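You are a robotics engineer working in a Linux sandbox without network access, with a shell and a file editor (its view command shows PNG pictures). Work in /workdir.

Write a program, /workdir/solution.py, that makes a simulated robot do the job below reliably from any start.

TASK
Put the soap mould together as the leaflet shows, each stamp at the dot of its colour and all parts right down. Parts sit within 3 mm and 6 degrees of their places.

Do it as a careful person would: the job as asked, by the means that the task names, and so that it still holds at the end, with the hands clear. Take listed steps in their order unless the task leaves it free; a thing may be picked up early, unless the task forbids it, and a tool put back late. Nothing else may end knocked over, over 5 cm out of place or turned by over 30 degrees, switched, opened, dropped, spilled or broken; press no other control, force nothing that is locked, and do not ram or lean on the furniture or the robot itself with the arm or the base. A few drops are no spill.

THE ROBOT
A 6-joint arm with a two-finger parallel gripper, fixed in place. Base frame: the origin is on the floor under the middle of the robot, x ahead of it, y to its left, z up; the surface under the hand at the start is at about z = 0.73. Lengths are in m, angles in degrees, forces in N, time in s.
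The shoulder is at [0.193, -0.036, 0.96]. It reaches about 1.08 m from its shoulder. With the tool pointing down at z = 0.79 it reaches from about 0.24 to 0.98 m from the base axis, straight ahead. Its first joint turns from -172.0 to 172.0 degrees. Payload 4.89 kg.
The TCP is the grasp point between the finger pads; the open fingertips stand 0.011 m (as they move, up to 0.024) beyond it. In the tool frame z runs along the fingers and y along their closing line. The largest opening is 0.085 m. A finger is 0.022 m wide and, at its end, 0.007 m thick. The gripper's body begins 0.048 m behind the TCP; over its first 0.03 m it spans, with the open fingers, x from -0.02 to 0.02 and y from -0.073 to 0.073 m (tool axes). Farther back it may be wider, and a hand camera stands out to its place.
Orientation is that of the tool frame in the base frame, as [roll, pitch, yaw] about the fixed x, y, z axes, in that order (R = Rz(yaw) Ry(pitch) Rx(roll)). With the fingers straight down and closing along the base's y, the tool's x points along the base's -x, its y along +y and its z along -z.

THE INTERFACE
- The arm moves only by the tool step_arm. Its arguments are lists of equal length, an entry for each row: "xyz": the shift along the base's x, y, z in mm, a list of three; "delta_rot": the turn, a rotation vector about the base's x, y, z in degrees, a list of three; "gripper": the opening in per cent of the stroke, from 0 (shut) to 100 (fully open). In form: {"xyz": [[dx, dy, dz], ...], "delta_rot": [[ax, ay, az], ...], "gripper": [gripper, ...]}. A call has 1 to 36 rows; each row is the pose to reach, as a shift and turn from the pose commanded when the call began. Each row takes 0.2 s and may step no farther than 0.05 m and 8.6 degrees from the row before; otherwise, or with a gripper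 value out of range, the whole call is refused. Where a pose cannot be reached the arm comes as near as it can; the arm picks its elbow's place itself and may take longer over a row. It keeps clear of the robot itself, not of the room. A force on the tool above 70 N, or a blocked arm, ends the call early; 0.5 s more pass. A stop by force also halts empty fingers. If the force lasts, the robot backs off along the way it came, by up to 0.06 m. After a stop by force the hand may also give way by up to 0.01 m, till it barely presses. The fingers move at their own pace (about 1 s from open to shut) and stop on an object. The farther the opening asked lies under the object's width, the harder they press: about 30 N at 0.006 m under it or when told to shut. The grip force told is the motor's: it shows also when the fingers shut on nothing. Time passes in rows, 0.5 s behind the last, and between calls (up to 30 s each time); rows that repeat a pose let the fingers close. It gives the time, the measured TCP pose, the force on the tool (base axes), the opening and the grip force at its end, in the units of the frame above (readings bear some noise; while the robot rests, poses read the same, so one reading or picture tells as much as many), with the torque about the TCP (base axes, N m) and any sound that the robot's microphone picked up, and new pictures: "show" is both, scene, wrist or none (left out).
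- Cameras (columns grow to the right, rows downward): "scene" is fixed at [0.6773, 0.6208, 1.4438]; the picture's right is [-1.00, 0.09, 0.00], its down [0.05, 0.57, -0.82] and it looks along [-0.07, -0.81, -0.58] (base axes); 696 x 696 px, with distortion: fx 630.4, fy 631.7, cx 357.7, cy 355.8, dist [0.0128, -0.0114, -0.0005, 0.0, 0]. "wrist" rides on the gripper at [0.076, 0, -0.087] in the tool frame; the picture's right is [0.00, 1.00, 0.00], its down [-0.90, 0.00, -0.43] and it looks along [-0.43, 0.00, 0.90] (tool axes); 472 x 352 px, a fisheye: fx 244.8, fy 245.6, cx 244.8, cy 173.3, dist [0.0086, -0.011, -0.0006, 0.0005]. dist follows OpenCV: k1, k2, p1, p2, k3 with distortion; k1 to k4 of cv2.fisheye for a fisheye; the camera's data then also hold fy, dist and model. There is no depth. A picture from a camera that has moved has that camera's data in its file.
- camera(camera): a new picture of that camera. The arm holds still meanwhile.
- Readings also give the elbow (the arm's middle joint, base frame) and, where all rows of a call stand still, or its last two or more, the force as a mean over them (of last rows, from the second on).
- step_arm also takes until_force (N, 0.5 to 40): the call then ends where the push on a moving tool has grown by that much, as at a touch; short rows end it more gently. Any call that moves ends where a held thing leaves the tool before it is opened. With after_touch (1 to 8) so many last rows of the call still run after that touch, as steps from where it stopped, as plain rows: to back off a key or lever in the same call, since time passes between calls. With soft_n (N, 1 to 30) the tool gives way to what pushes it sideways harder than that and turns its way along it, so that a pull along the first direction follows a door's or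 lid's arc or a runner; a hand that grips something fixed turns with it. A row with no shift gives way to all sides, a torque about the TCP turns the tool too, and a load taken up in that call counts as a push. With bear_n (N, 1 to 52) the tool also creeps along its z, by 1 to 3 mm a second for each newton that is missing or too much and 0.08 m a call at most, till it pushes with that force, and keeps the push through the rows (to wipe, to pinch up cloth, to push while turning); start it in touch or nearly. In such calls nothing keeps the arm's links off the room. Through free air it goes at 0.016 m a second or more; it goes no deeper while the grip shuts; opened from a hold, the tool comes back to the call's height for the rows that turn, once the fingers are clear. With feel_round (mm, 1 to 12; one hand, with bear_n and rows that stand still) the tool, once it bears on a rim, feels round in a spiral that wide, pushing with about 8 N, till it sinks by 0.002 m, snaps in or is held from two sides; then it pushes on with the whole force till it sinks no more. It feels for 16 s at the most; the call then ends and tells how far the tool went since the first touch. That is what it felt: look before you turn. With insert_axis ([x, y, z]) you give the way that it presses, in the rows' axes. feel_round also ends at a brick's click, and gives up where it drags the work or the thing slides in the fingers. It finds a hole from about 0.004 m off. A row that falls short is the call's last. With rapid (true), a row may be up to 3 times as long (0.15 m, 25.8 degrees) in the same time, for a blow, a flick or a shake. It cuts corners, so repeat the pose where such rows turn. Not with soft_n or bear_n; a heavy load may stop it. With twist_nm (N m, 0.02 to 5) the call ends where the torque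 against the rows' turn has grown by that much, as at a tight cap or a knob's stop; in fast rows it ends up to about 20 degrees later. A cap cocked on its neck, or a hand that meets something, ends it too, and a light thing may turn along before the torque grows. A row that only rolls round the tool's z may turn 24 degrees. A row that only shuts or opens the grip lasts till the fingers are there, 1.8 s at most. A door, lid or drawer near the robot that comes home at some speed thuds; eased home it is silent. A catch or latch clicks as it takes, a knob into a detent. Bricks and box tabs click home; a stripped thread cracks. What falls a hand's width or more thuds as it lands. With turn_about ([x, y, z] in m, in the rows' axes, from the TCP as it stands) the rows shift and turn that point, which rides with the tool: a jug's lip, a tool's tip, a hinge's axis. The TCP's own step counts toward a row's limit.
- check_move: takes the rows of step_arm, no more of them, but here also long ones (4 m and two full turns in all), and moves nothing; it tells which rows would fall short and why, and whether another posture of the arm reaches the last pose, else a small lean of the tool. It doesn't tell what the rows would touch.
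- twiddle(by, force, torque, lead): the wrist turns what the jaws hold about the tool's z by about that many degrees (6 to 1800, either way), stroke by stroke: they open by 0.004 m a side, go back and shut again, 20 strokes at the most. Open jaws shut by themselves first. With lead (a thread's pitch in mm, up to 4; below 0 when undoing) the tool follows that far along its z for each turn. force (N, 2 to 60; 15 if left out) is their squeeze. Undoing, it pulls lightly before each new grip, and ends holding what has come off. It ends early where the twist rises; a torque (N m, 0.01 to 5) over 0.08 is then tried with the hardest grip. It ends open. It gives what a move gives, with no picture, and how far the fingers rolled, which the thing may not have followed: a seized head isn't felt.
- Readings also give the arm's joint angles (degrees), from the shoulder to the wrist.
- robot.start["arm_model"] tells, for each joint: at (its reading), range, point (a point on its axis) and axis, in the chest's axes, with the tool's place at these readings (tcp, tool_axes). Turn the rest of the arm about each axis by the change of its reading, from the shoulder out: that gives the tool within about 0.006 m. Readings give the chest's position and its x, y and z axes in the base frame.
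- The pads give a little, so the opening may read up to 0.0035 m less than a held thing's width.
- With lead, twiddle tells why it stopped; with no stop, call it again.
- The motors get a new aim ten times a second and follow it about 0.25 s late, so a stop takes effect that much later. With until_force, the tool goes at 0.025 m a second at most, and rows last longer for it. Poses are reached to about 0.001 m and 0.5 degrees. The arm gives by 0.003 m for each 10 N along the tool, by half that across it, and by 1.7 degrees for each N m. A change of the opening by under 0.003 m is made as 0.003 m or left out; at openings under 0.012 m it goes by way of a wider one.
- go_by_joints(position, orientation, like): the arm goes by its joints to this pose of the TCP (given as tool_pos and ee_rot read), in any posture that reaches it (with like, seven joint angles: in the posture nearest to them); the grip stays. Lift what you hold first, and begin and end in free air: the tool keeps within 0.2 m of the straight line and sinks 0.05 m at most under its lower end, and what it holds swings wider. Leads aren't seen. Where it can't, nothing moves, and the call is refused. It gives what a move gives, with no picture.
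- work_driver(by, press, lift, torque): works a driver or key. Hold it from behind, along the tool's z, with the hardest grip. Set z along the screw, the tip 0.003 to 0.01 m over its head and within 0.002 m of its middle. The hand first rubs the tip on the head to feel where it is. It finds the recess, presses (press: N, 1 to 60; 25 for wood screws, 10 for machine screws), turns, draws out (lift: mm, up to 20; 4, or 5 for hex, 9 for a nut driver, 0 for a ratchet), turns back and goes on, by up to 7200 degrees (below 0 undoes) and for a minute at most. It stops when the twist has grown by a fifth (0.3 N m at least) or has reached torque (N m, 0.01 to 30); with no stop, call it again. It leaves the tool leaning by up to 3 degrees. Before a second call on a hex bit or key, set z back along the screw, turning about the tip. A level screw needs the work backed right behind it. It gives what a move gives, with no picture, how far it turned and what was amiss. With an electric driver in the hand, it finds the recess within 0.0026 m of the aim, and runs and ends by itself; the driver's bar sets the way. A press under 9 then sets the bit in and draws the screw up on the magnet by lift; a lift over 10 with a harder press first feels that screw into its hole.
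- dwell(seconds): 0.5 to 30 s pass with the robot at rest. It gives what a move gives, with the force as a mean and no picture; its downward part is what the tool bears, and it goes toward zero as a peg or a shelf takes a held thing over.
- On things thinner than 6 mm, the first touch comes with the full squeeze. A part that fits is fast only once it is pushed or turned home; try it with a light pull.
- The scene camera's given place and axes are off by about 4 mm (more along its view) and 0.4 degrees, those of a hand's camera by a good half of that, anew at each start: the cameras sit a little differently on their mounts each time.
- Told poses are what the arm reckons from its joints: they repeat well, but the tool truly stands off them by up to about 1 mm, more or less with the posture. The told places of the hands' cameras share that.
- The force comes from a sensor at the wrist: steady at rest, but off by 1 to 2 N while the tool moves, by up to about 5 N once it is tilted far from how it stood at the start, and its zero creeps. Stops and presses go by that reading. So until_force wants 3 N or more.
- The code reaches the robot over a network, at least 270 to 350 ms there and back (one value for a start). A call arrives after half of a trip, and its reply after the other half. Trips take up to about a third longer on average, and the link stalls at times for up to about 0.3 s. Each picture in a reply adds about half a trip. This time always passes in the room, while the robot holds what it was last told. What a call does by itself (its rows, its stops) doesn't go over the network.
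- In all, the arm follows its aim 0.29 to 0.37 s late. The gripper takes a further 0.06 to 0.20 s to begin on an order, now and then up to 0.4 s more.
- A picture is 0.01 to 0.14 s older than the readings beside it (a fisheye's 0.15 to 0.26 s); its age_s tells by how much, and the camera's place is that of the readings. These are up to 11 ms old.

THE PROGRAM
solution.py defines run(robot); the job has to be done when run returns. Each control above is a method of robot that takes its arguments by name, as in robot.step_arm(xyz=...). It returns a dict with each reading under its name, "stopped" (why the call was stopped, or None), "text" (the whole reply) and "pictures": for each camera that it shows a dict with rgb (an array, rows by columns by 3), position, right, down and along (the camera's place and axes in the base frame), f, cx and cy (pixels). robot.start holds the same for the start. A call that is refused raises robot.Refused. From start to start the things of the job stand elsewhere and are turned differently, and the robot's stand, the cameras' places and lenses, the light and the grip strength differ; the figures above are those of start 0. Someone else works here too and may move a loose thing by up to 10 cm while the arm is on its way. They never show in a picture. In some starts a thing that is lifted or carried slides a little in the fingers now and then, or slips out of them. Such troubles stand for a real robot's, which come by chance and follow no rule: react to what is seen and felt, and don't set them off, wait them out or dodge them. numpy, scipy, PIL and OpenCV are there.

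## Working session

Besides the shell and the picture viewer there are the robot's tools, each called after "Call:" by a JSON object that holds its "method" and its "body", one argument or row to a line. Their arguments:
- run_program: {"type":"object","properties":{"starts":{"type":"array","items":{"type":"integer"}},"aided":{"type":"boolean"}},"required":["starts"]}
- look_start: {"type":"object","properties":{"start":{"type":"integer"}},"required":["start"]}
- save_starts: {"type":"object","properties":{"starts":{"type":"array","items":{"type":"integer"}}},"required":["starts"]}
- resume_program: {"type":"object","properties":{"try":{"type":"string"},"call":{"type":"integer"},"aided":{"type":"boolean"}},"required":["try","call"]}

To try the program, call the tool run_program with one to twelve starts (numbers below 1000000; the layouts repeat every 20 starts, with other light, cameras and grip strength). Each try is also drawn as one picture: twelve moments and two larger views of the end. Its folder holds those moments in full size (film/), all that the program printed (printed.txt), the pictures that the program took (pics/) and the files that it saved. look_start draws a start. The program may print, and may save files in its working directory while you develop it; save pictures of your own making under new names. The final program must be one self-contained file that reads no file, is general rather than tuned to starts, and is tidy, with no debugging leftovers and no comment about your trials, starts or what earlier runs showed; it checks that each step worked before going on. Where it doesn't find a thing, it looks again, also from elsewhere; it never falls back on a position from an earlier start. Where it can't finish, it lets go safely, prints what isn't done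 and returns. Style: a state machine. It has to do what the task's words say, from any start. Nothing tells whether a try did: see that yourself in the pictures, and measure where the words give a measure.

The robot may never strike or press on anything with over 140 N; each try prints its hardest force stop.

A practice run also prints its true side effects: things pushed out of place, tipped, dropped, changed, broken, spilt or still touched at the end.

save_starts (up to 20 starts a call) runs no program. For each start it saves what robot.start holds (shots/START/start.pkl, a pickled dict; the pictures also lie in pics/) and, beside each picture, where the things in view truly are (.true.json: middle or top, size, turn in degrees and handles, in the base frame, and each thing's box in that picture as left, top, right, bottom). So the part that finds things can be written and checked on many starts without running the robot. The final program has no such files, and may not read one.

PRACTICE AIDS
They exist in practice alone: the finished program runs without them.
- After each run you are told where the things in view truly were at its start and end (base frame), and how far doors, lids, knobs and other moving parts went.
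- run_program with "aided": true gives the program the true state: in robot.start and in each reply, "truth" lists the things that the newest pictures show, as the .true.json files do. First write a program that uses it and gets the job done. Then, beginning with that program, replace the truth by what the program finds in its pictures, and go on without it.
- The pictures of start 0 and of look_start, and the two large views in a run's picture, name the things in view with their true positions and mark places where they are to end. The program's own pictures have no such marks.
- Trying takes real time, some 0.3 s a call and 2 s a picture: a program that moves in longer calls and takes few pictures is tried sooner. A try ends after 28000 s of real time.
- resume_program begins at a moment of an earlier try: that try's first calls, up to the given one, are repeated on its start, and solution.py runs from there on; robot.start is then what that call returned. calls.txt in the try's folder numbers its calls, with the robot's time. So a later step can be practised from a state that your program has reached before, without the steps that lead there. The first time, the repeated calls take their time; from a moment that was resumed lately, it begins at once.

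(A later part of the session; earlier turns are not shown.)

```bash
cd /workdir && ls . src dev runs; wc -l src/*; cat src/h_job.py
```

```text
.:
__pycache__
dev
fake
pics
runs
shots
solution.py
src
start0

dev:
a.png
b.png
base.py
build.py
colours.pkl
colours.py
data.py
ed.py
exp.sh
exp1.py
fake.py
geo.py
hook.py
layouts.pkl
lib.py
logs.py
m0.png
m1.png
m2.png
m3.png
m4.png
meas.py
mklay.py
mont.py
mounts.pkl
restore.py
shape0.py
src_ctx4
src_ctx5
st.sh
t1.py
t2.py
t_find.py
t_lay.py
t_plan.py
t_up.py
t_up2.py
t_up3.py
t_up4.py
t_up5.py
truths.txt
wallfits.pkl

runs:
002_start2
003_start2
004_start0
005_start12
005_start13
005_start15
005_start17
005_start18
005_start3
005_start6
005_start9
006_start0
007_start0
008_start0
008_start1
009_start0
010_start0
011_start0
011_start2
012_start0
012_start1
012_start4
012_start5
013_start0
014_start20
014_start21
014_start22
014_start23
014_start24
014_start25
014_start26
014_start27
014_start28
014_start29
015_start31
015_start32
015_start33
015_start35
015_start37
015_start38
015_start39
015_start43
015_start46
015_start49
f0
f1

src:
a_geometry.py
b_shapes.py
c_sight.py
d_arm.py
e_kit.py
f_find.py
g_plan.py
h_job.py
    97 src/a_geometry.py
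   171 src/b_shapes.py
   307 src/c_sight.py
   191 src/d_arm.py
   104 src/e_kit.py
   287 src/f_find.py
   362 src/g_plan.py
   578 src/h_job.py
  2097 total
# ---------------------------------------------------------------- the job

GUARD = 5.0                 # N: a push that ends a careful move
SEATED = (1.8, 1.7, 4.0)    # mm aside, mm too high, degrees: what counts as sitting in its seat
UNSEATED = (3.0, 3.0, 6.0)  # and what, seen from farther off, calls for a closer look
RAISED = (0, 2.5, 5, 8, 12, 16, 20, 25, 30, 36)     # heights at which a part may have got stuck
SLIDES, SWINGS = (0, 2, 4, 6, 9, 12), (0, -5, 5, -11, 11)   # mm, degrees: how it may have moved in the fingers
HOPS = ((0, 0), (2.5, 0), (-2.5, 0), (0, 2.5), (0, -2.5), (5, 0), (-5, 0))      # where a missed seat is felt for
MOST_SETBACKS, MOST_IN_A_ROW = 45, 14
BED_COLOURS = ("bed", "wood", *STAMP_COLOURS)
RIGHT_THERE = (1, 1, 1, 1.5, 1.5, 1.5)
IN_ITS_SEAT = (1, 1, 1, 0.3, 0.3, 1)
RIGHT_DOWN = (0.3, 0.3, 0.001, 0.001, 0.001, 0.5)
IN_A_RACK = (1, 1, 0.1, 0.3, 0.3, 1)
ABOUT_THERE = (3, 3, 3, 5, 5, 5)


class Setback(Exception):
    """A step did not work out. It may name the state to go on with."""

    def __init__(self, trouble, then=None):
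        super().__init__(trouble)
        self.then = then


class Job:
    """The state machine. Each state is a method that does one step, checks it and returns the next state."""

    def __init__(self, robot):
        self.robot, self.arm, self.camera = robot, Arm(robot), Camera()
        self.sample = View(robot.start["pictures"]["wrist"], self.arm.tool, 85, self.camera)
        self.eye = inverse(self.arm.tool) @ self.sample.pose
        self.random = np.random.default_rng(0)
        self.bed = self.table = self.frame = None
        self.boards, self.loose, self.seats = [], [], []
        self.part = self.move = None        # the part in work and its planned transfer
        self.views = []                     # the latest views of it
        self.held = self.trace = None       # the part in the hand, in the tool frame, and its edges as last seen
        self.setbacks = self.in_a_row = 0   # in all, and since a part last went home
        self.misses = 0                     # setbacks with the present grip

    def run(self):
        state = self.find_bed
        while state:
            try:
                state = state()
            except (Setback, self.robot.Refused) as trouble:
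                print(f"{state.__name__}: {trouble}")
                self.setbacks, self.in_a_row, self.misses = self.setbacks + 1, self.in_a_row + 1, self.misses + 1
                hopeful = self.setbacks < MOST_SETBACKS and self.in_a_row < MOST_IN_A_ROW
                state = (getattr(trouble, "then", None) or self.recover) if hopeful else self.give_up

    # ------------------------------------------------ what is known

    @property
    def mould(self):
        return [self.bed] + [seat.part for seat in self.seats if seat.part] if self.bed else []

    @property
    def others(self):
        """Everything on the table but the part in work."""
        return [thing for thing in self.mould + self.boards + self.loose if thing is not self.part]

    @property
    def hand(self):
        return Hand(self.arm.opening, self.held)

    @property
    def load(self):
        """The held part where it is now."""
        return self.held.at(self.arm.tool @ self.held.pose)

    @property
    def target(self):
        """Where the held part is to go."""
        return self.move.seat.nearest(self.load, self.bed) if self.move.seat else self.move.target

    def space(self, *more):
        return Space(self.arm.model, self.table, self.others + list(more))

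    def open_seats(self, part=None):
        """The empty seats of the leaflet's current step that the part fits."""
        empty = [seat for seat in self.seats if not seat.part]
        return [seat for seat in empty if seat.step == empty[0].step
                and (part is None or part.is_a(seat.shape, seat.colour))]

    def planner(self):
        return Planner(self.space(), self.bed, self.open_seats(self.part), 0.7 * self.in_a_row, self.random)

    def tool_for(self, height, aside=(0, 0, 0)):
        """The tool pose that holds the part so high over its target, and so far aside along the base axes."""
        return moved(self.target, UP * height + aside) @ inverse(self.held.pose)

    def still_to_go(self):
        """How high the held part's worst corner is over its target."""
        points = corners(self.part.shape.bounds)
        return np.max((apply(self.load.pose, points) - apply(self.target, points))[:, 2])

    def on_mould(self, thing):
        return np.all(abs(apply(inverse(self.bed.pose), thing.centre)[:2]) < BED.size[:2] / 2)

    def in_hole(self, part):
        """Whether the part is a pin with its head over a hole of the rack or of the mould."""
        holes = self.racked(PIN) + [self.bed.pose @ seat.place for seat in self.seats if seat.shape is PIN]
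        offsets = apply(part.pose, PIN_HEAD) - apply_each(np.array(holes), PIN_HEAD[None])[:, 0]
        return part.shape is PIN and np.any((np.linalg.norm(offsets[:, :2], axis=1) < 6) & (offsets[:, 2] > -4))

    def racked(self, shape):
        """The poses in which the racks hold such parts."""
        return [board.pose @ place for owner, place in RACK_PLACES
                for board in self.boards if board.shape is STAMP_BOARD and owner is shape]

    def count_in(self):
        """Counts the part in work as done if the latest views show it in an open seat, and nowhere better."""
        part, others = self.part, self.others
        seat = next((seat for seat in self.open_seats(part) if seat.misfit(part, self.bed)[0] < 12), None)
        if not seat:
            return False
        home = seat.nearest(part, self.bed)
        raised = [moved(home, UP * height) for height in RAISED if height <= KINDS[part.shape].entry]
        down, place = best_fit(part, [home], self.views, others, RIGHT_DOWN)
        rival, other = best_fit(part, [part.pose, *raised], self.views, others, IN_ITS_SEAT)
        if DEBUG: print('   sits', round(down, 2), seat.misfit(part.at(place), self.bed), 'rival', round(rival, 2), seat.misfit(part.at(other), self.bed), 'col', round(colour_share(part.at(place), self.views, others)[0], 2))
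        part.pose = other if rival > down + 0.06 else place
        if (max(down, rival) < 0.42 or colour_share(part, self.views, others)[0] < 0.1
                or np.any(seat.misfit(part, self.bed) > np.add(SEATED, 0.15 * min(self.in_a_row, 5)))):
            return False
        part.pose = home
        self.loose.remove(part)
        seat.part, self.part, self.in_a_row = part, None, 0
        return True

    # ------------------------------------------------ moving

    def expect(self, arrived, trouble):
        """Raises a setback if the held part is gone or a move ended early."""
        self.check_grip()
        if not arrived:
            raise Setback(f"{trouble} ({self.arm.stopped or 'out of reach'})")

    def check_grip(self):
        if self.held and self.arm.opening < self.move.width - 2.2:
            self.held = None
            self.arm.set_jaws(self.move.width + 6)
            raise Setback(f"the {self.part.name} slipped out of the fingers")

    def rise(self, floor=OVERHEAD):
        """Lifts the hand till all of it and its load are above the floor."""
        tool = self.arm.tool
        lift = floor - self.hand.least(lowest, tool[None])[0]
        if lift > 1:
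            self.expect(self.arm.go(self.space().raised(tool, tool[2, 3] + lift), step=25), "stopped while rising")

    def travel(self, goal):
        """Goes to the goal over everything, and feels its way down where it ends among things."""
        lying = [self.part] if self.part and not self.held else []
        path = self.space(*lying).route(self.arm.tool, goal, self.hand)
        if path is None:
            raise Setback("no free way")
        high = np.flatnonzero(self.hand.least(lowest, path) > OVERHEAD - 14)
        split = high[-1] + 1 if len(high) else 0
        self.expect(self.arm.follow(path[:split]), "stopped on the way")
        self.expect(self.arm.run(path[split:], until_force=GUARD + 1), "touched something on the way down")

    def descend(self):
        """Lowers the held part slowly, straight down, till it touches."""
        self.arm.go(moved(self.arm.tool, -UP * max(self.still_to_go() + 4, 2)), step=1, until_force=GUARD)
        self.check_grip()

    def wiggle(self, radius, offset):
        """Presses the held part down lightly and moves it round in a spiral, till it drops off what it stands on."""
        tool = self.tool_for((self.load.centre - self.held.at(self.target).centre)[2], offset)
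        frame, steps = shift(*self.load.centre), np.arange(1, 37)
        reach = np.interp(steps, (0, 4, 28, 33, 36), (0, 0.4, 1, 1, 0)) * radius
        yaw = min(1.5, 70 * radius / self.part.shape.size[:2].max()) * np.sin(steps * np.pi / 3)
        press = np.minimum(steps, 2.2 if self.part.shape is PIN else 3)
        self.arm.run([frame @ shift(r * np.sin(a), r * np.cos(a), -z) @ turn("z", angle) @ inverse(frame) @ tool
                      for r, a, z, angle in zip(reach, steps * np.pi / 4, press, yaw)])
        self.check_grip()

    def open_hand(self):
        if self.arm.jaws < 85 and not self.held:
            self.rise()
            self.arm.set_jaws(85)

    def let_go(self, play):
        self.part.pose, self.held = self.load.pose, None
        self.arm.set_jaws(max(self.move.width, self.arm.opening) + play)
        self.expect(self.arm.go(self.arm.tool @ shift(z=-APPROACH), step=12), "stopped while drawing back")

    # ------------------------------------------------ looking

    def look(self):
        picture = self.robot.camera(camera="wrist")["pictures"]["wrist"]
        view = View(picture, self.arm.tool, self.arm.opening, self.camera)
        self.arm.tool = view.told @ inverse(self.eye)
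        return view

    def outlooks(self, space, points, aims, distance):
        self.open_hand()
        outlooks = Outlooks(space, self.hand, self.sample, self.eye, points, aims, distance, self.random)
        if not len(outlooks.tools):
            raise Setback("no place to look from")
        return outlooks

    def look_from(self, tool):
        self.travel(tool)
        view = self.look()
        if self.held:
            view.leave_out(self.load)
        return view

    def look_at(self, thing, distance=185, spins=(None, None)):
        """Views of a thing from different sides."""
        skin = apply(thing.pose, thing.shape.skin)
        points = self.random.choice(skin[skin[:, 2] >= np.median(skin[:, 2])], 24)
        hiding = [other for other in self.others if other is not thing]
        outlooks = self.outlooks(Space(self.arm.model, self.table, hiding), points, [points.mean(0)], distance)
        return [self.look_from(outlooks.pick(self.arm.tool, spin)) for spin in spins]

    def look_round(self, count):
        """Views that together cover the table."""
        points = apply(self.frame, grid(box(1300, (-300, 260), 20), 45))
        if self.table:
            points = points[self.table.read(self.table.inside, points) > 0]
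        outlooks = self.outlooks(self.space(), points, apply(self.frame, grid(box(1200, (-250, 150), 0), 100)), 330)
        tools = [outlooks.pick(self.arm.tool, 0) for _ in range(count)]
        tools.sort(key=lambda tool: apply(inverse(self.frame), tool[:3, 3])[0])
        if gap_between(tools[0], self.arm.tool)[0] > gap_between(tools[-1], self.arm.tool)[0]:
            tools.reverse()
        return [self.look_from(tool) for tool in tools]

    def follow_bed(self, views, others, slack=LEVEL):
        """Refines the place of the bed with all that sits on it; says whether the views bear it out."""
        if not views:
            return False
        group = [thing.at(thing.pose) for thing in self.mould]
        align(group, views, others, (8, *NEAR), slack)
        shares, counts = np.array([edge_share(thing, views, [*others, *(t for t in group if t is not thing)])
                                   for thing in group]).T
        if DEBUG: print('   bed', round(shares @ counts / max(counts.sum(), 1), 2), (to_twist(inverse(self.bed.pose) @ group[0].pose) * [1, 1, 1, 57, 57, 57])[[0, 1, 5]].round(1))
        if shares @ counts < max(0.38 * counts.sum(), 40):
            return False
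        for thing, refined in zip(self.mould, group):
            thing.pose = refined.pose
        return True

    def locate_bed(self, views):
        """Follows the bed, or looks for it anew if it has been moved, with all that sits on it."""
        if self.follow_bed(views_of(self.bed, views), []):
            return
        place = flat_places(BED, BED_COLOURS, views, Plan(self.bed.pose, 720, 600, 4))[0][1]
        place = min((place @ half for half in HALF_TURNS), key=lambda p: gap_between(p, self.bed.pose)[1])
        motion = place @ inverse(self.bed.pose)
        for thing in self.mould:
            thing.pose = motion @ thing.pose
        if not self.follow_bed(views_of(self.bed, views), []):
            for thing in self.mould:
                thing.pose = inverse(motion) @ thing.pose
            raise Setback("the bed is not seen clearly")

    def measure_part(self, reaches, slack):
        """Fits the part in work to the latest views of it; says how well they bear it out."""
        part, others = self.part, self.others
        align([part], self.views, others, reaches, slack)
        settled = righted(part, part.pose[:3, 2], self.views, others) if self.in_hole(part) else None
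        part.pose = (settled or levelled(part, self.views, others)).pose
        return credit(part, self.views, others)

    def follow_part(self):
        """Makes sure with a new view that the part in work lies where it did, and refines its pose."""
< truncated lines 394-413 >
...f.held.pose = inverse(self.arm.tool) @ place
        if DEBUG: print('   h', round(unmoved, 2))
        return view

    def follow_both(self):
        """Takes a view of the held part over the bed, and refines the place of either."""
        if not self.follow_bed([self.follow_hold()], [self.load], (5, 5, 0.001, 0.001, 0.001, 3)):
            raise Setback("the bed is not where it was", then=self.refind_bed)

    def check_seats(self, views):
        """Counts those parts as loose again that the views show out of place, or not at all."""
        for seat in self.seats:
            if not seat.part or seat.doubts >= 2:
                continue
            others, near = [thing for thing in self.mould if thing is not seat.part], views_of(seat.part, views)
            seen = confirmed(seat.part, near, others, IN_ITS_SEAT, least=0.35)
            share, count = colour_share(seat.part, near, others)
            if DEBUG and (share < 0.25 or seen and np.any(seat.misfit(seen, self.bed) > (1.5, 1.5, 2))): print('   seat', seat.name, seen and seat.misfit(seen, self.bed), round(share, 2))
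            if count > 40 and share < 0.08 or seen and np.any(seat.misfit(seen, self.bed) > UNSEATED):
                print(f"the {seat.name} may not sit right")
                self.loose.append(seat.part)
                seat.part, seat.doubts = None, seat.doubts + 1

    def gather(self, search, shape, colour, count, earlier):
        """Adds the things of one sort to the loose ones: those that lie as expected, then those found anew."""
        racked = [(Thing(shape, colour, place), IN_A_RACK) for place in self.racked(shape)]
        earlier = [thing for thing in earlier if thing.is_a(shape, colour)]
        expected = racked + [(thing, ABOUT_THERE) for thing in earlier]
        while sum(thing.is_a(shape, colour) for thing in self.mould + self.loose) < count:
            if expected:
                thing, slack = expected.pop(0)
                found = confirmed(thing, search.views, self.others, slack)
            elif not (found := search.find(shape, colour, self.others)):
                if not earlier:
                    return
                thing = earlier.pop()       # not seen from afar: worth a look from near by
                found = None if is_known(thing, self.others) else thing
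            self.loose += [found] if found else []

    # ------------------------------------------------ states

    def find_bed(self):
        self.bed = None
        for bearing in np.roll((-45, 0, -85, 45, 90), -self.in_a_row):
            around = turn("z", bearing)
            view = self.look_from(around @ shift(520, 0, 1080) @ turn("y", -22) @ DOWN)
            plan = Plan(around @ shift(700, 0, TABLE_Z), 900, 1200, 6)
            score, place = flat_places(BED, BED_COLOURS, [view], plan)[0]
            if DEBUG: print('   bed', round(score, 2))
            if score > 0.55:
                self.bed = Thing(BED, "bed", place)
                return self.calibrate
        raise Setback("the mould bed is not in sight")

    def calibrate(self):
        """Learns the camera's colour cast and its place on its mount from the bed, and reads the dots."""
        bed = self.bed
        self.frame = max((bed.pose @ half for half in HALF_TURNS), key=lambda p: p[:2, 1] @ p[:2, 3])
        views = self.look_at(bed, 230, spins=(-100, 0, 100))
        beside = apply(self.frame, np.vstack([grid(box(280, y, 0), 6) for y in ((-170, -85), (85, 120))]))
        self.camera.balance(np.median(np.vstack([view.colours(beside) for view in views]), 0))
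        self.camera.mount = np.eye(4)
        bed.pose = flat_places(BED, BED_COLOURS, views, Plan(self.frame, 600, 420, 3))[0][1]
        align([bed], views, (), (12, 8, 6, 5, 4, 3, 3, 2, 2, 1.5, 1.5), LEVEL, calibrate=True)
        bed.pose = max((bed.pose @ half for half in HALF_TURNS), key=lambda p: read_dots(bed.at(p), views))
        align([bed], views, (), (2, 1.5, 1.5), LEVEL, calibrate=True)
        likeness, dots = read_dots(bed, views)
        if DEBUG: print('   cal', np.array([credit(bed, [view], ()) for view in views]), round(likeness, 2), to_twist(self.camera.mount)[:3], self.camera.grey)
        if min(credit(bed, [view], ()) for view in views) < 0.4 or likeness < 0.8:
            raise Setback("the bed is not seen clearly")
        self.seats = leaflet(dots)
        return self.survey

    def survey(self):
        """Finds the bed, the boards and all loose parts anew."""
        self.part = None
        views = self.look_round(10 if self.table else 12)
        if self.table:
            views += self.look_at(self.bed, 250)
        self.table = self.table or Table(self.frame, views)
        self.locate_bed(views)
        earlier, self.loose = self.loose, []
        self.boards = find_boards(views, self.table, self.mould)
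        search = Search(views, self.table, self.random)
        for shape, colour, count in KIT:
            self.gather(search, shape, colour, count, earlier)
        self.check_seats(views)
        if DEBUG: print('   found', len(self.boards), len(self.mould) - 1 + len(self.loose))
        return self.choose

    def choose(self):
        """Takes up the part of the leaflet's current step that is easiest, or else one that lies on the mould."""
        if not self.open_seats():
            return self.final_check
        wanted = [part for part in self.loose if self.open_seats(part)]
        if not wanted:
            raise Setback(f"no {self.open_seats()[0].name} is in sight")
        costs = []
        for part in wanted:
            self.part = part
            move = self.planner().first_move(part)
            costs.append((move.cost if move else 99) - 100 * self.on_mould(part))
        if DEBUG: print('   costs', np.array(costs).round(1))
        self.part = wanted[np.argmin(costs)]
        return self.inspect

    def inspect(self):
        """Measures the part from near by and plans its transfer."""
        part, before = self.part, self.part.at(self.part.pose)
        self.views = self.look_at(part)
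        if self.on_mould(part):
            self.follow_bed(self.views, [part], (5, 5, 0.001, 0.001, 0.001, 3))
            if self.count_in():
                return self.choose
        align([part], self.views, self.others, (8, 6, *NEAR), ABOUT_THERE)
        if not self.move or np.any(np.array(gap_between(part.pose, self.move.target)) > 12):
            if part.colour == "wood" and part.pose[2, 2] < 0.7:     # only its chamfer tells which way is up
                self.views += self.look_at(part, 135)
            part.pose = best_twin(part, self.views, self.others).pose
        worth = self.measure_part((1.5,), RIGHT_THERE)
        if worth < 0.5 and not self.on_mould(part) or worth < 0.3:
            if DEBUG: print('   POOR', round(worth, 2))
            self.views += self.look_at(part, 230)
            found = Search(self.views, self.table, self.random).find(part.shape, part.colour, self.others)
            if found and credit(found, self.views, self.others) > self.measure_part(NEAR, ABOUT_THERE):
                part.pose = found.pose
            worth = self.measure_part(NEAR, ABOUT_THERE)
        if DEBUG: print('   inspect', round(worth, 2), part.centre.round(), part.pose[2, :3])
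        if self.count_in():
            return self.choose
        if worth < 0.25:
            self.loose.remove(part)
            self.part = None
            raise Setback(f"the {part.name} is not where it was")
        if np.linalg.norm(part.heart - before.heart) > 20:
            raise Setback(f"the {part.name} has been moved")
        self.move = self.planner().first_move(part)
        if not self.move:
            raise Setback(f"no way to take the {part.name}")
        if DEBUG: print('   plan', round(self.move.cost, 1), 'seat' if self.move.seat else 'TABLE', 'lean', np.degrees(np.arccos(-(np.array([part.pose, self.move.target]) @ self.move.grasp)[:, 2, 2].clip(-1, 1))).round(), self.move.slant or '')
        return self.pick

    def pick(self):
        part, move, arm = self.part, self.move, self.arm
        self.rise()
        arm.set_jaws(move.opening)
        self.travel(part.pose @ move.grasp @ shift(z=-APPROACH))
        self.follow_part()
        grasp = part.pose @ move.grasp
        lined_up = grasp @ shift(z=5 - APPROACH)
        arm.run([*straight(arm.tool, lined_up, 10), *straight(lined_up, grasp, 4)], until_force=GUARD)
        self.expect(gap_between(arm.tool, grasp)[0] < 2.5, "the fingers did not get there")
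        self.follow_part()
        self.trace = traced(part, self.views[-1], self.others)
        missed = to_twist(inverse(arm.tool) @ part.pose @ move.grasp)
        arm.set_jaws(0)
        if DEBUG: print('   grip', move.width, round(arm.opening, 1), (missed * [1, 1, 1, 57, 57, 57]).round(1))
        if not -2 < arm.opening - move.width < 2 + 0.4 * abs(move.slant):
            arm.set_jaws(move.opening)
            raise Setback(f"the fingers did not close on the {part.name}")
        self.held, self.misses = part.at(from_twist(missed * (1, 0, 1, 0, 1, 0)) @ inverse(move.grasp)), 0
        return self.lift

    def lift(self):
        slotted = self.part.shape in (PIN, DIVIDER) and self.part.pose[2, 2] > 0.9
        way = self.part.pose[:3, 2] * 35 if slotted else UP * 18
        self.expect(self.arm.go(moved(self.arm.tool, way), step=5, until_force=20), "the part does not come up")
        self.rise()
        if self.move.slant:         # the jaws may have turned the part square to them
            self.follow_hold(np.linspace(0, self.move.slant, int(abs(self.move.slant) / 4) + 1))
            self.move.grasp = inverse(self.held.pose)
        return self.carry

    def carry(self):
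        """Checks how the part sits in the fingers and brings it over the place where it goes."""
        view = self.follow_hold()
        self.trace = traced(self.load, view, ())
        grasp, move = inverse(self.held.pose), self.move
        if self.misses or gap_between(grasp, move.grasp)[1] > 5:
            planner, grasps = self.planner(), [Grasps(grasp[None], np.zeros(1), move.width, move.opening)]
            move = (planner.plan(self.part, grasps, least_stops=int(self.misses >= 2))
                    or planner.anywhere(self.load, grasps))
            if not move:
                raise Setback(f"no place to put the {self.part.name} down")
            self.move = move
        kind = KINDS[self.part.shape]
        if not move.seat:
            self.travel(moved(move.target, UP * 20) @ grasp)
            return self.set_down
        self.travel(moved(move.target, UP * (kind.entry + 30)) @ grasp)
        return self.line_up

    def set_down(self):
        """Stands the part on the table, to be taken anew."""
        self.follow_hold()
        self.expect(self.arm.go(self.tool_for(6), step=4, until_force=GUARD), "the place is not free")
        self.descend()
        if DEBUG: print('   down', round(self.still_to_go(), 1))
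        self.expect(self.still_to_go() < 7, "the place is not free")
        self.let_go(16)
        return self.inspect

    def line_up(self):
        """Lines the part up with its seat by sight."""
        kind = KINDS[self.part.shape]
        for height in (kind.entry + 9, kind.entry + 3.5):
            self.follow_both()
            berth = self.target[:3, :3] @ kind.berth
            self.expect(self.arm.run(straight(self.arm.tool, self.tool_for(height + 2, berth), 5)
                                     + [self.tool_for(height, berth)], until_force=GUARD), "the way down is not free")
        return self.insert

    def insert(self):
        """Lowers the part into its seat. It feels round for a seat that it misses, and works it off a ledge."""
        entry = KINDS[self.part.shape].entry
        home = 1.2 if entry < 10 else 5
        across = unit(np.cross(self.arm.tool[:3, 1], UP))
        for along, aside in HOPS if entry > 10 else HOPS[:1]:
            offset = along * across + aside * np.cross(UP, across)
            self.arm.run([self.tool_for(entry + 3, offset)] * 2)
            for radius in (2, 2.8, 3.5, 0):
                self.descend()
                if entry < 10 or self.still_to_go() > home:
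                    self.follow_both()
                if DEBUG: print('   in', round(self.still_to_go(), 1), (to_twist(inverse(self.target) @ self.load.pose) * [1, 1, 1, 57, 57, 57])[[0, 1, 5]].round(1))
                if self.still_to_go() < (home if radius else max(3.2, entry - 12)):
                    self.let_go(6)
                    return self.verify
                if not radius or entry > 10 and self.still_to_go() > entry - 1 and radius > 2:
                    break
                self.wiggle(radius, offset)
            self.expect(self.arm.go(moved(self.arm.tool, UP * (entry + 3 - min(self.still_to_go(), entry))), step=4),
                        "stopped while rising")
        raise Setback(f"the {self.part.name} does not go into its seat")

    def verify(self):
        """Makes sure from several sides that the part has stayed right down in its seat."""
        part = self.part
        self.views = [self.look(), *self.look_at(part)]
        self.follow_bed(self.views, [part], (2, 2, 0.001, 0.001, 0.001, 1))
        if not self.count_in():
            raise Setback(f"the {part.name} may not sit right", then=self.inspect)
        return self.choose

    def final_check(self):
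        self.part = None
        views = self.look_at(self.bed, 250, spins=(None,) * 4)
        self.locate_bed(views)
        self.check_seats(views)
        if self.open_seats():
            raise Setback("the mould may not be complete", then=self.choose)
        self.rise(OVERHEAD + 80)
        print("The mould is put together.")
        return None

    def refind_bed(self):
        """Looks for the bed, with the part in the hand."""
        self.rise()
        self.locate_bed(self.look_at(self.bed, 280))
        self.misses = min(self.misses, 1) if self.in_a_row < 4 else self.misses
        return self.carry

    def recover(self):
        """Gets the hand clear after a setback and takes up the work again."""
        if self.held and self.misses > 4:
            self.abandon()
        self.rise()
        if self.held:
            return self.carry
        return self.survey if self.seats else self.find_bed

    def abandon(self):
        """Lowers the held part onto whatever is under it and lets go."""
        drop = lowest(self.load.pose[None], self.part.shape.solids)[0] - TABLE_Z
        self.arm.go(moved(self.arm.tool, -UP * (drop + 2)), step=3, until_force=GUARD)
        self.let_go(10)

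    def give_up(self):
        with contextlib.suppress(Setback, self.robot.Refused):
            if self.held:
                self.abandon()
            self.rise(OVERHEAD + 80)
        print("Not done:", ", ".join(seat.name for seat in self.seats if not seat.part) or "the whole mould")
        return None


def run(robot):
    Job(robot).run()
```

```bash
cd /workdir && sed -n 272,305p src/h_job.py; cat src/g_plan.py
```

```text
        self.views.append(self.look())
        if DEBUG: print('   near', np.array([edge_share(self.part, self.views[-1:], self.others)[0], colour_share(self.part, self.views[-1:], self.others)[0]]))
        if confirmed(self.part, self.views[-1:], self.others, RIGHT_THERE, least=0.12) is None:
            raise Setback(f"the {self.part.name} is not where it was")
        self.measure_part((3, 2, 1.5), RIGHT_THERE)

    def follow_hold(self, slants=(0,)):
        """Takes a view; the held part counts as unmoved unless that clearly shows it slid or swung in the fingers."""
        view, seen = self.look(), Thing(self.trace, self.held.colour, self.load.pose)
        unmoved = edge_share(seen, [view], self.mould)[0]
        if unmoved < 0.8:
            pads = self.arm.tool @ between_pads(self.move.width)
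            hanging = pads @ turn("y", np.degrees(np.arctan2(-pads[2, 0], -pads[2, 2])))
            places = [hanging @ shift(z=slide) @ turn("y", swing) @ inverse(hanging)
                      @ pads @ turn("x", slant) @ inverse(pads) @ seen.pose
                      for slide, swing, slant in itertools.product(SLIDES, SWINGS, slants)]
            share, place = best_fit(seen, places, [view], self.mould, (0.2, 0.1, 2, 0.1, 2, 0.1), hanging)
            if DEBUG: print('   HELD' if share > unmoved + 0.12 else '   held', round(share, 2), (to_twist(inverse(pads) @ place @ inverse(seen.pose) @ pads) * [1, 1, 1, 57, 57, 57]).round(1))
            if share > unmoved + 0.12:
                self.held.pose = inverse(self.arm.tool) @ place
        if DEBUG: print('   h', round(unmoved, 2))
        return view

    def follow_both(self):
        """Takes a view of the held part over the bed, and refines the place of either."""
        if not self.follow_bed([self.follow_hold()], [self.load], (5, 5, 0.001, 0.001, 0.001, 3)):
            raise Setback("the bed is not where it was", then=self.refind_bed)

    def check_seats(self, views):
        """Counts those parts as loose again that the views show out of place, or not at all."""
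        for seat in self.seats:
            if not seat.part or seat.doubts >= 2:
                continue
            others, near = [thing for thing in self.mould if thing is not seat.part], views_of(seat.part, views)


# ---------------------------------------------------------------- room to move

AMPLE = 25.0        # gaps are not told apart beyond this
APPROACH = 45.0     # the hand comes in and leaves along its fingers from this far
STAND_RADIUS, STAND_TOP = 240.0, 805.0      # the robot's own pedestal
SLANTS = (-32, -24, -16, -8, 8, 16, 24, 32)
OVERHEAD = 828.0    # what travels stays above this height, clear of all that stands on the table


def box_gaps(poses, own, other):
    """The least gap between boxes at each pose and other boxes, along the best separating axis."""
    turns, axes = poses[:, :3, :3], np.broadcast_to(np.eye(3), (len(poses), 3, 3))
    crossed = np.cross(axes[:, :, None], transposed(turns)[:, None]).reshape(-1, 9, 3)
    axes = transposed(np.concatenate([axes, transposed(turns), unit(crossed + 1e-6)], 1))
    apart = (apply_each(poses, own.mean(1)) @ axes)[:, :, None] - (other.mean(1) @ axes)[:, None]
    spans = ((np.ptp(own, axis=1) @ abs(transposed(turns) @ axes))[:, :, None]
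             + (np.ptp(other, axis=1) @ abs(axes))[:, None])
    return (abs(apart) - spans / 2).max(3).min((1, 2))


def ball_gaps(centres, radii, boxes):
    """The least gap between each row of balls and the boxes."""
    outside = np.maximum(abs(centres[:, :, None] - boxes.mean(1)) - np.ptp(boxes, axis=1) / 2, 0)
    return (np.linalg.norm(outside, axis=3).min(2) - radii).min(1)


class Space:
    """The room that the table, the tall things behind it and the things on it leave."""

    def __init__(self, model, table, things):
        self.model, self.table, self.things = model, table, things

    def _tall_gap(self, points, radii=0.0):
        return (self.table.read(self.table.room, points) - radii - 15).min(1) if self.table else AMPLE

    def thing_gaps(self, poses, boxes):
        points = apply_each(poses, corners(boxes))
        low, high, gaps = points.min(1) - AMPLE, points.max(1) + AMPLE, np.full(len(poses), AMPLE)
        for thing in self.things:
            extent = apply(thing.pose, corners(thing.shape.bounds))
            near = np.flatnonzero(np.all((low < extent.max(0)) & (high > extent.min(0)), 1))
            for rows in np.array_split(near, len(near) // 500 + 1):
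                gaps[rows] = np.minimum(gaps[rows],
                                        box_gaps(inverse(thing.pose) @ poses[rows], boxes, thing.shape.solids))
        return np.minimum(gaps, self._tall_gap(points))

    def gaps(self, poses, boxes):
        return np.minimum(self.thing_gaps(poses, boxes), lowest(poses, boxes) - TABLE_Z)

    def arm_clear(self, tools, load=None):
        """Whether the arm reaches each pose with its wrist and forearm clear of everything."""
        centres, radii = self.model.balls(tools)
        above = centres[..., 2] - radii
        off_stand = np.maximum(np.linalg.norm(centres[..., :2], axis=2) - radii - STAND_RADIUS, above - STAND_TOP)
        gaps = np.minimum(np.minimum(above - TABLE_Z, off_stand).min(1), self._tall_gap(centres, radii))
        for thing in self.things:
            gaps = np.minimum(gaps, ball_gaps(apply(inverse(thing.pose), centres), radii, thing.shape.bounds[None]))
        if load:
            local = apply_each(inverse(tools @ load.pose), centres)
            gaps = np.minimum(gaps, ball_gaps(local, radii, load.shape.bounds[None]))
        return self.model.reaches(tools) & (gaps > 10)

    def raised(self, tool, height):
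        """The pose raised to the height, and drawn in as far as the arm needs to reach it."""
        lift, inward = UP * max(height - tool[2, 3], 0), self.model.inward(tool)
        tries = np.array([moved(tool, lift + inward * d) for d in sorted(range(-90, 300, 15), key=abs)])
        return tries[self.model.reaches(tries).argmax()]

    def route(self, start, end, hand):
        """A free way between two poses, as low and direct as can be, or None."""
        ends = np.array([start, end])
        margin = min(10, hand.least(self.gaps, ends).min() - 1)
        swing = self.model.swing(start, end)
        overhead = OVERHEAD + np.max(swing[:, 2, 3] - hand.least(lowest, swing))
        nearby = np.all(np.array(gap_between(start, end)) < (50, 20))
        ways = [(overhead + extra, bow) for extra in (0, 50, 130, 240) for bow in (0, 70, 150, 250)]
        for height, bow in [(0, 0)] * int(nearby) + ways:
            up, over = (self.raised(tool, height) for tool in ends)
            path = np.array([*straight(start, up, 15), *self.model.swing(up, over, bow), *straight(over, end, 15)])
            beyond = np.linalg.norm(path[:, :3, 3] - start[:3, 3], axis=1) > 30
            if self.arm_clear(path[beyond], hand.load).all() and hand.least(self.gaps, path).min() > margin:
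                return path
        if DEBUG: print('   route', start[:3, 3], end[:3, 3], margin, hand.least(self.gaps, path).min(), len(path), hand.least(self.gaps, path).argmin(), np.flatnonzero(~self.model.reaches(path))[[0, -1] if not self.model.reaches(path).all() else []], np.flatnonzero(~self.arm_clear(path, hand.load))[:3], np.degrees(self.model.solve(ends)[0]).round().ravel())
        return None


# ---------------------------------------------------------------- grasps

@dataclass
class Grasps:
    """Tool poses in a part's frame that pinch one width of it, with what each costs."""
    tools: np.ndarray
    costs: np.ndarray
    width: float
    opening: float
    slant: float = 0.0      # degrees by which the pads are not parallel to the part's faces

    def only(self, rows, extra=0.0):
        return replace(self, tools=self.tools[rows], costs=(self.costs + extra)[rows])


def between_pads(width):
    """The middle between the pads where they bear on a part, in the tool frame."""
    return shift(z=tip_reach(width) - 8)


def pinches(block, axis):
    """Tool poses all round a block that close across one axis of it."""
    size, axes = block[1] - block[0], np.roll(np.eye(3), 1 - axis, 0)
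    steps = np.maximum(size / 10, 2)
    thin = (size < 5) & (np.arange(3) != axis)
    counts = np.where(thin | (np.arange(3) == axis), 0, (size / 2 + 4) // steps)
    tips = block.mean(0) + np.array(list(itertools.product(*(
        np.arange(-n, n + 1) * step for n, step in zip(counts, steps)))))
    turns = [pose(rotation=axes.T) @ turn("y", pitch) @ side @ shift(z=-tip_reach(size[axis]))
             for pitch in range(0, 360, 15) for side in HALF_TURNS]
    tools = np.array([moved(np.array(turns), tip) for tip in tips]).reshape(-1, 4, 4)
    for across in np.flatnonzero(thin):     # a finger's corner reaches just short of the far face
        reach = size[across] / 2 - 0.8 - 11 * abs(tools[:, across, 0])
        tools[:, across, 3] += np.sign(tools[:, across, 2].round(3)) * reach
    return tools


def grip_costs(shape, block, axis, tools):
    """What speaks against pinches: little pad on the block, pad far from the tips, a long lever."""
    width = np.ptp(block[:, axis])
    pad = grid(box(22, 0, (tip_reach(width) - 30, tip_reach(width))), 2)
    touching = True
    for side in (-width / 2, width / 2):
        points = apply_each(np.float32(tools), np.float32(pad + (0, side, 0)))
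        touching &= np.all((points > block[0]) & (points < block[1]) | (np.arange(3) == axis), 2)
    area = touching.sum(1) * 4.0
    middle = touching @ pad * 4 / np.maximum(area, 1)[:, None]
    lever = (apply_each(tools, middle[:, None])[:, 0] - shape.centre) * np.where(shape.size > 50, 1, 0.2)
    costs = (np.maximum(260 / np.maximum(area, 1) - 1, 0) * 0.9 + abs(middle[:, 0]) / 4
             + np.maximum(tip_reach(width) - middle[:, 2] - 9, 0) / 4
             + np.linalg.norm(lever, axis=1) * (0.02 + KINDS[shape].weight / 50))
    return np.where(area >= 8, costs, np.inf)


@functools.cache
def grasps_of(shape, slant=0):
    """Every way to pinch the shape with enough of the pads, the hand clear of it."""
    families = []
    for block, axis in KINDS[shape].grips:
        width = np.ptp(block[:, axis])
        opening = width + 16 + 0.6 * abs(slant)
        tools = pinches(block, axis) @ between_pads(width) @ turn("x", slant) @ inverse(between_pads(width))
        costs = grip_costs(shape, block, axis, tools)
        grasps = Grasps(tools, costs, width, min(opening, 85), slant).only(np.isfinite(costs))
        hand = hand_boxes(min(opening - 8, 85), approach=APPROACH)
        families.append(grasps.only(np.concatenate([
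            (box_gaps(some, hand[:4], shape.solids) > 3) & (box_gaps(some, hand[4:], shape.solids) > 3.9)
            for some in np.array_split(grasps.tools, 12)])))
    return families


def strain(model, tools):
    """What speaks against tool poses: a lean of the hand, and joints near the ends of their travel."""
    joints, reached = model.solve(tools)
    spare = np.degrees(np.minimum(joints - model.limits[:, 0], model.limits[:, 1] - joints)).min(1)
    lean = np.degrees(np.arccos(np.clip(-tools[:, 2, 2], -1, 1)))
    return np.where(reached & (lean < 68), (lean / 35) ** 2 + np.maximum(12 - spare, 0) / 8, np.inf)


def hand_costs(space, tools, width, opening, rise):
    """What it costs to bring the hand to each pose, work the jaws and lift; infinite where it cannot."""
    model = space.model
    costs = strain(model, tools)
    rows = np.flatnonzero(np.isfinite(costs))
    before = tools[rows] @ shift(z=-APPROACH)
    overhead = np.any([model.reaches(moved(before, UP * 90 + model.inward(before) * d)) for d in (0, 60, 150)], 0)
    rows = rows[model.reaches(before) & overhead & model.reaches(moved(tools[rows], UP * rise))]
    gaps = space.gaps(tools[rows], hand_boxes(opening, width, APPROACH))
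    rows, gaps = rows[gaps > 0.6], gaps[gaps > 0.6]
    fine = space.arm_clear(tools[rows])
    result = np.full(len(tools), np.inf)
    result[rows[fine]] = (costs[rows] + np.maximum(1 - gaps / 6, 0) ** 2 * 3)[fine]
    return result


@dataclass
class Move:
    """One transfer of a part: how it is taken, and where it goes. Without a seat it goes on the table."""
    cost: float
    grasp: np.ndarray
    width: float
    opening: float
    slant: float
    target: np.ndarray
    seat: Seat = None


class Planner:
    """Finds the next transfer on a part's way into one of the seats."""

    def __init__(self, space, bed, seats, whim, random):
        self.space, self.bed, self.seats = space, bed, seats
        self.whim, self.random = whim, random

    def takes(self, part, slant=0):
        """The grasps that can take the part as it lies."""
        spins = KINDS[PIN].symmetries[:6] if part.shape is PIN else [STAND]
        rise = 40 if part.shape in (PIN, DIVIDER) and part.pose[2, 2] > 0.9 else 20
        found = []
        for family in grasps_of(part.shape, slant):
            tools = np.concatenate([spin @ family.tools for spin in spins])
            costs = np.tile(family.costs, len(spins)) + self.whim * self.random.random(len(tools))
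            level = abs((part.pose @ tools)[:, 2, 1]) < (0.3 if part.shape is PIN else 0.75)
            for opening, extra in ((family.opening, 0), (max(family.opening - 10, family.width + 6), 1.5)):
                grasps = Grasps(tools[level], costs[level] + extra, family.width, opening, slant)
                more = hand_costs(self.space, part.pose @ grasps.tools, grasps.width, opening, rise)
                found.append(grasps.only(np.isfinite(more), more))
                level[level] = ~(more < 1.5)
        return [grasps for grasps in found if len(grasps.costs)]

    def puts(self, part, families, targets, play, rise):
        """For each target pose the best move there, if there is one."""
        moves = [None] * len(targets)
        for grasps in families if len(targets) else ():
            pitches = np.round(grasps.tools[:, :3, :3].reshape(-1, 9), 2)
            groups = np.unique(pitches, axis=0, return_inverse=True)[1].ravel()
            grasps = grasps.only(np.concatenate([rows[np.argsort(grasps.costs[rows])[:8]] for rows in (
                np.flatnonzero(groups == group) for group in np.unique(groups))]))
            tools = (targets[:, None] @ grasps.tools).reshape(-1, 4, 4)
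            costs = hand_costs(self.space, tools, grasps.width, min(grasps.width + play, 85), rise)
            for i, row in enumerate(costs.reshape(len(targets), -1) + grasps.costs):
                if row.min() < (moves[i].cost if moves[i] else np.inf):
                    moves[i] = Move(row.min(), grasps.tools[row.argmin()], grasps.width, grasps.opening,
                                    grasps.slant, targets[i])
        return moves

    def into_seat(self, part, families):
        best = None
        for seat in self.seats:
            for move in filter(None, self.puts(part, families, seat.poses(self.bed), 6, KINDS[part.shape].entry + 30)):
                joints = self.space.model.solve(np.array([part.pose, move.target]) @ move.grasp)[0]
                move.cost += abs(joints[1, 5] - joints[0, 5]) / 6 + abs(joints[1, 5]) / 10
                if best is None or move.cost < best.cost:
                    move.seat, best = seat, move
        return best

    def _spots(self, shape, stands):
        """Poses in which a part could be set down on the bare table."""
        table = self.space.table
        points = table.points[::4, ::4][table.inside[::4, ::4] > 30]
        room = np.minimum(table.read(table.room, points) - 60, 110)
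        for thing in self.space.things:
            local = apply(inverse(thing.pose), points + UP * 10)[:, None]
            room = np.minimum(room, ball_gaps(local, 0, thing.shape.bounds[None]))
        worth = room - abs(np.linalg.norm((points - self.space.model.base)[:, :2], axis=1) - 580) / 6
        targets = []
        for _ in range(3):
            point = points[worth.argmax()]
            worth[np.linalg.norm(points - point, axis=1) < 130] = -np.inf
            for stand, yaw in itertools.product(stands, range(0, 360, 30)):
                place = shift(*point) @ turn("z", heading(table.frame) + yaw) @ stand @ shift(*-shape.centre)
                targets.append(moved(place, UP * (TABLE_Z - lowest(place[None], shape.solids)[0])))
        targets = np.array(targets)
        on_table = table.read(table.inside, apply_each(targets, corners(shape.bounds))).min(1) > 12
        return targets[on_table & (self.space.thing_gaps(targets, shape.solids) > 12)]

    def onto_table(self, part, families, stands):
        """The moves that set the part down on the table, grouped by how it then stands, best first."""
        groups = {}
        for move in sorted(filter(None, self.puts(part, families, self._spots(part.shape, stands), 16, 20)),
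                           key=lambda move: move.cost):
            groups.setdefault(tuple(move.target[2, :3].round()), []).append(move)
        return list(groups.values())

    def onward(self, part, families, stops):
        """The best move that brings the part into a seat with just so many stops on the table."""
        if not stops or not families:
            return self.into_seat(part, families)
        best = None
        for group in self.onto_table(part, families, KINDS[part.shape].stands):
            for move in group[:5 if stops == 1 else 1]:
                there = part.at(move.target)
                later = self.onward(there, self.takes(there), stops - 1)
                if later:
                    move.cost += later.cost + 3
                    best = move if best is None or move.cost < best.cost else best
        return best

    def plan(self, part, families=None, least_stops=0):
        """The best next move; more stops on the table are looked into only while the best is poor."""
        families = self.takes(part) if families is None else families
        best = None
        for stops in range(least_stops, 3):
            move = self.onward(part, families, stops)
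            if move and (best is None or move.cost < best.cost):
                best = move
            if best and best.cost < 7 + 9 * stops:
                break
        return best

    def fetch(self, part):
        """A slanted pinch that brings a part from where the jaws cannot get square to it, and leaves it as it lay."""
        stand = max(KINDS[part.shape].stands, key=lambda stand: stand[2, :3] @ part.pose[2, :3])
        families = [grasps.only(slice(None), abs(slant) / 10) for slant in SLANTS for grasps in self.takes(part, slant)]
        for move in sum(self.onto_table(part, families, [stand]), [])[:4]:
            if later := self.plan(part.at(move.target)):
                return replace(move, cost=move.cost + later.cost + 5)
        return None

    def first_move(self, part):
        """The best move for a part that is not yet held, or None."""
        move = self.plan(part)
        fetch = None if move and move.cost < 16 else self.fetch(part)
        return min(filter(None, (move, fetch)), key=lambda move: move.cost, default=None)

    def anywhere(self, load, families):
        """A move that just puts a held part on the table: so that it stands, or else as it hangs."""
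        for stands in (KINDS[load.shape].stands, [pose(rotation=load.pose[:3, :3])]):
            if groups := self.onto_table(load, families, stands):
                return groups[0][0]
        return None


# ---------------------------------------------------------------- where to look from

class Outlooks:
    """Tool poses from which the camera sees given points; it picks them to complement each other."""
    LEANS = np.array([turn("z", toward) @ turn("y", lean) @ turn("z", spin) @ DOWN
                      for lean in (0, 14, 28, 42) for toward in range(0, 360, 45 if lean else 360)
                      for spin in range(0, 360, 30)])
    NEED = np.array([1.0, 1.0, 0.7, 0.3, 0.1])

    def __init__(self, space, hand, sample, eye, points, aims, distance, random):
        ray = (self.LEANS @ eye)[:, :3, :3] @ unit(np.array([0, -0.29, 1]))
        tools = moved(self.LEANS, -(self.LEANS @ eye)[:, :3, 3] - distance * ray)
        tools = np.concatenate([moved(tools, aim) for aim in aims])
        tools = moved(tools, UP * np.maximum(OVERHEAD - 12 - hand.least(lowest, tools), 0)[:, None])
        tools = random.permutation(tools[np.isfinite(strain(space.model, tools))])[:900]
        self.tools = tools[(hand.least(space.gaps, tools) > 12) & space.arm_clear(tools, hand.load)]
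        self.model, self.points = space.model, points
        eyes = self.tools @ eye
        rays = points - eyes[:, None, :3, 3]
        covered = sample.locate_local(rays @ eyes[:, :3, :3])[2]
        for thing in space.things if len(aims) == 1 else ():
            local = apply(inverse(thing.pose), np.broadcast_to(points, rays.shape).reshape(-1, 3))
            covered &= ~screened(local, local - rays.reshape(-1, 3) @ thing.pose[:3, :3],
                                 thing.shape.boxes).reshape(covered.shape)
        self.worth = covered * np.minimum(distance / np.linalg.norm(rays, axis=2), 1) ** 1.5
        self.rays, self.novelty = unit(rays), np.ones(covered.shape)
        self.times_seen = np.zeros(len(points), int)

    def pick(self, start, spin=None):
        """The most telling pose still left, not too far from start; spin asks for an angle of the last joint."""
        joints = self.model.solve(self.tools)[0]
        far = abs(joints - self.model.solve(start)[0]) @ (0, 0, 0, 0.1, 0.1, 0.15)
        if spin is not None:
            far = (joints[:, 5] - np.radians(spin)) ** 2 * 4
        need = self.NEED[np.minimum(self.times_seen, len(self.NEED) - 1)]
        best = np.argmax((self.worth * self.novelty) @ need * np.exp(-far - strain(self.model, self.tools) / 4))
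        seen = self.worth[best] > 0.3
        apart = np.linalg.norm(self.rays - self.rays[best], axis=2) / 0.7
        self.novelty = np.where(seen, np.minimum(self.novelty, apart), self.novelty)
        self.times_seen += seen
        return self.tools[best]
```

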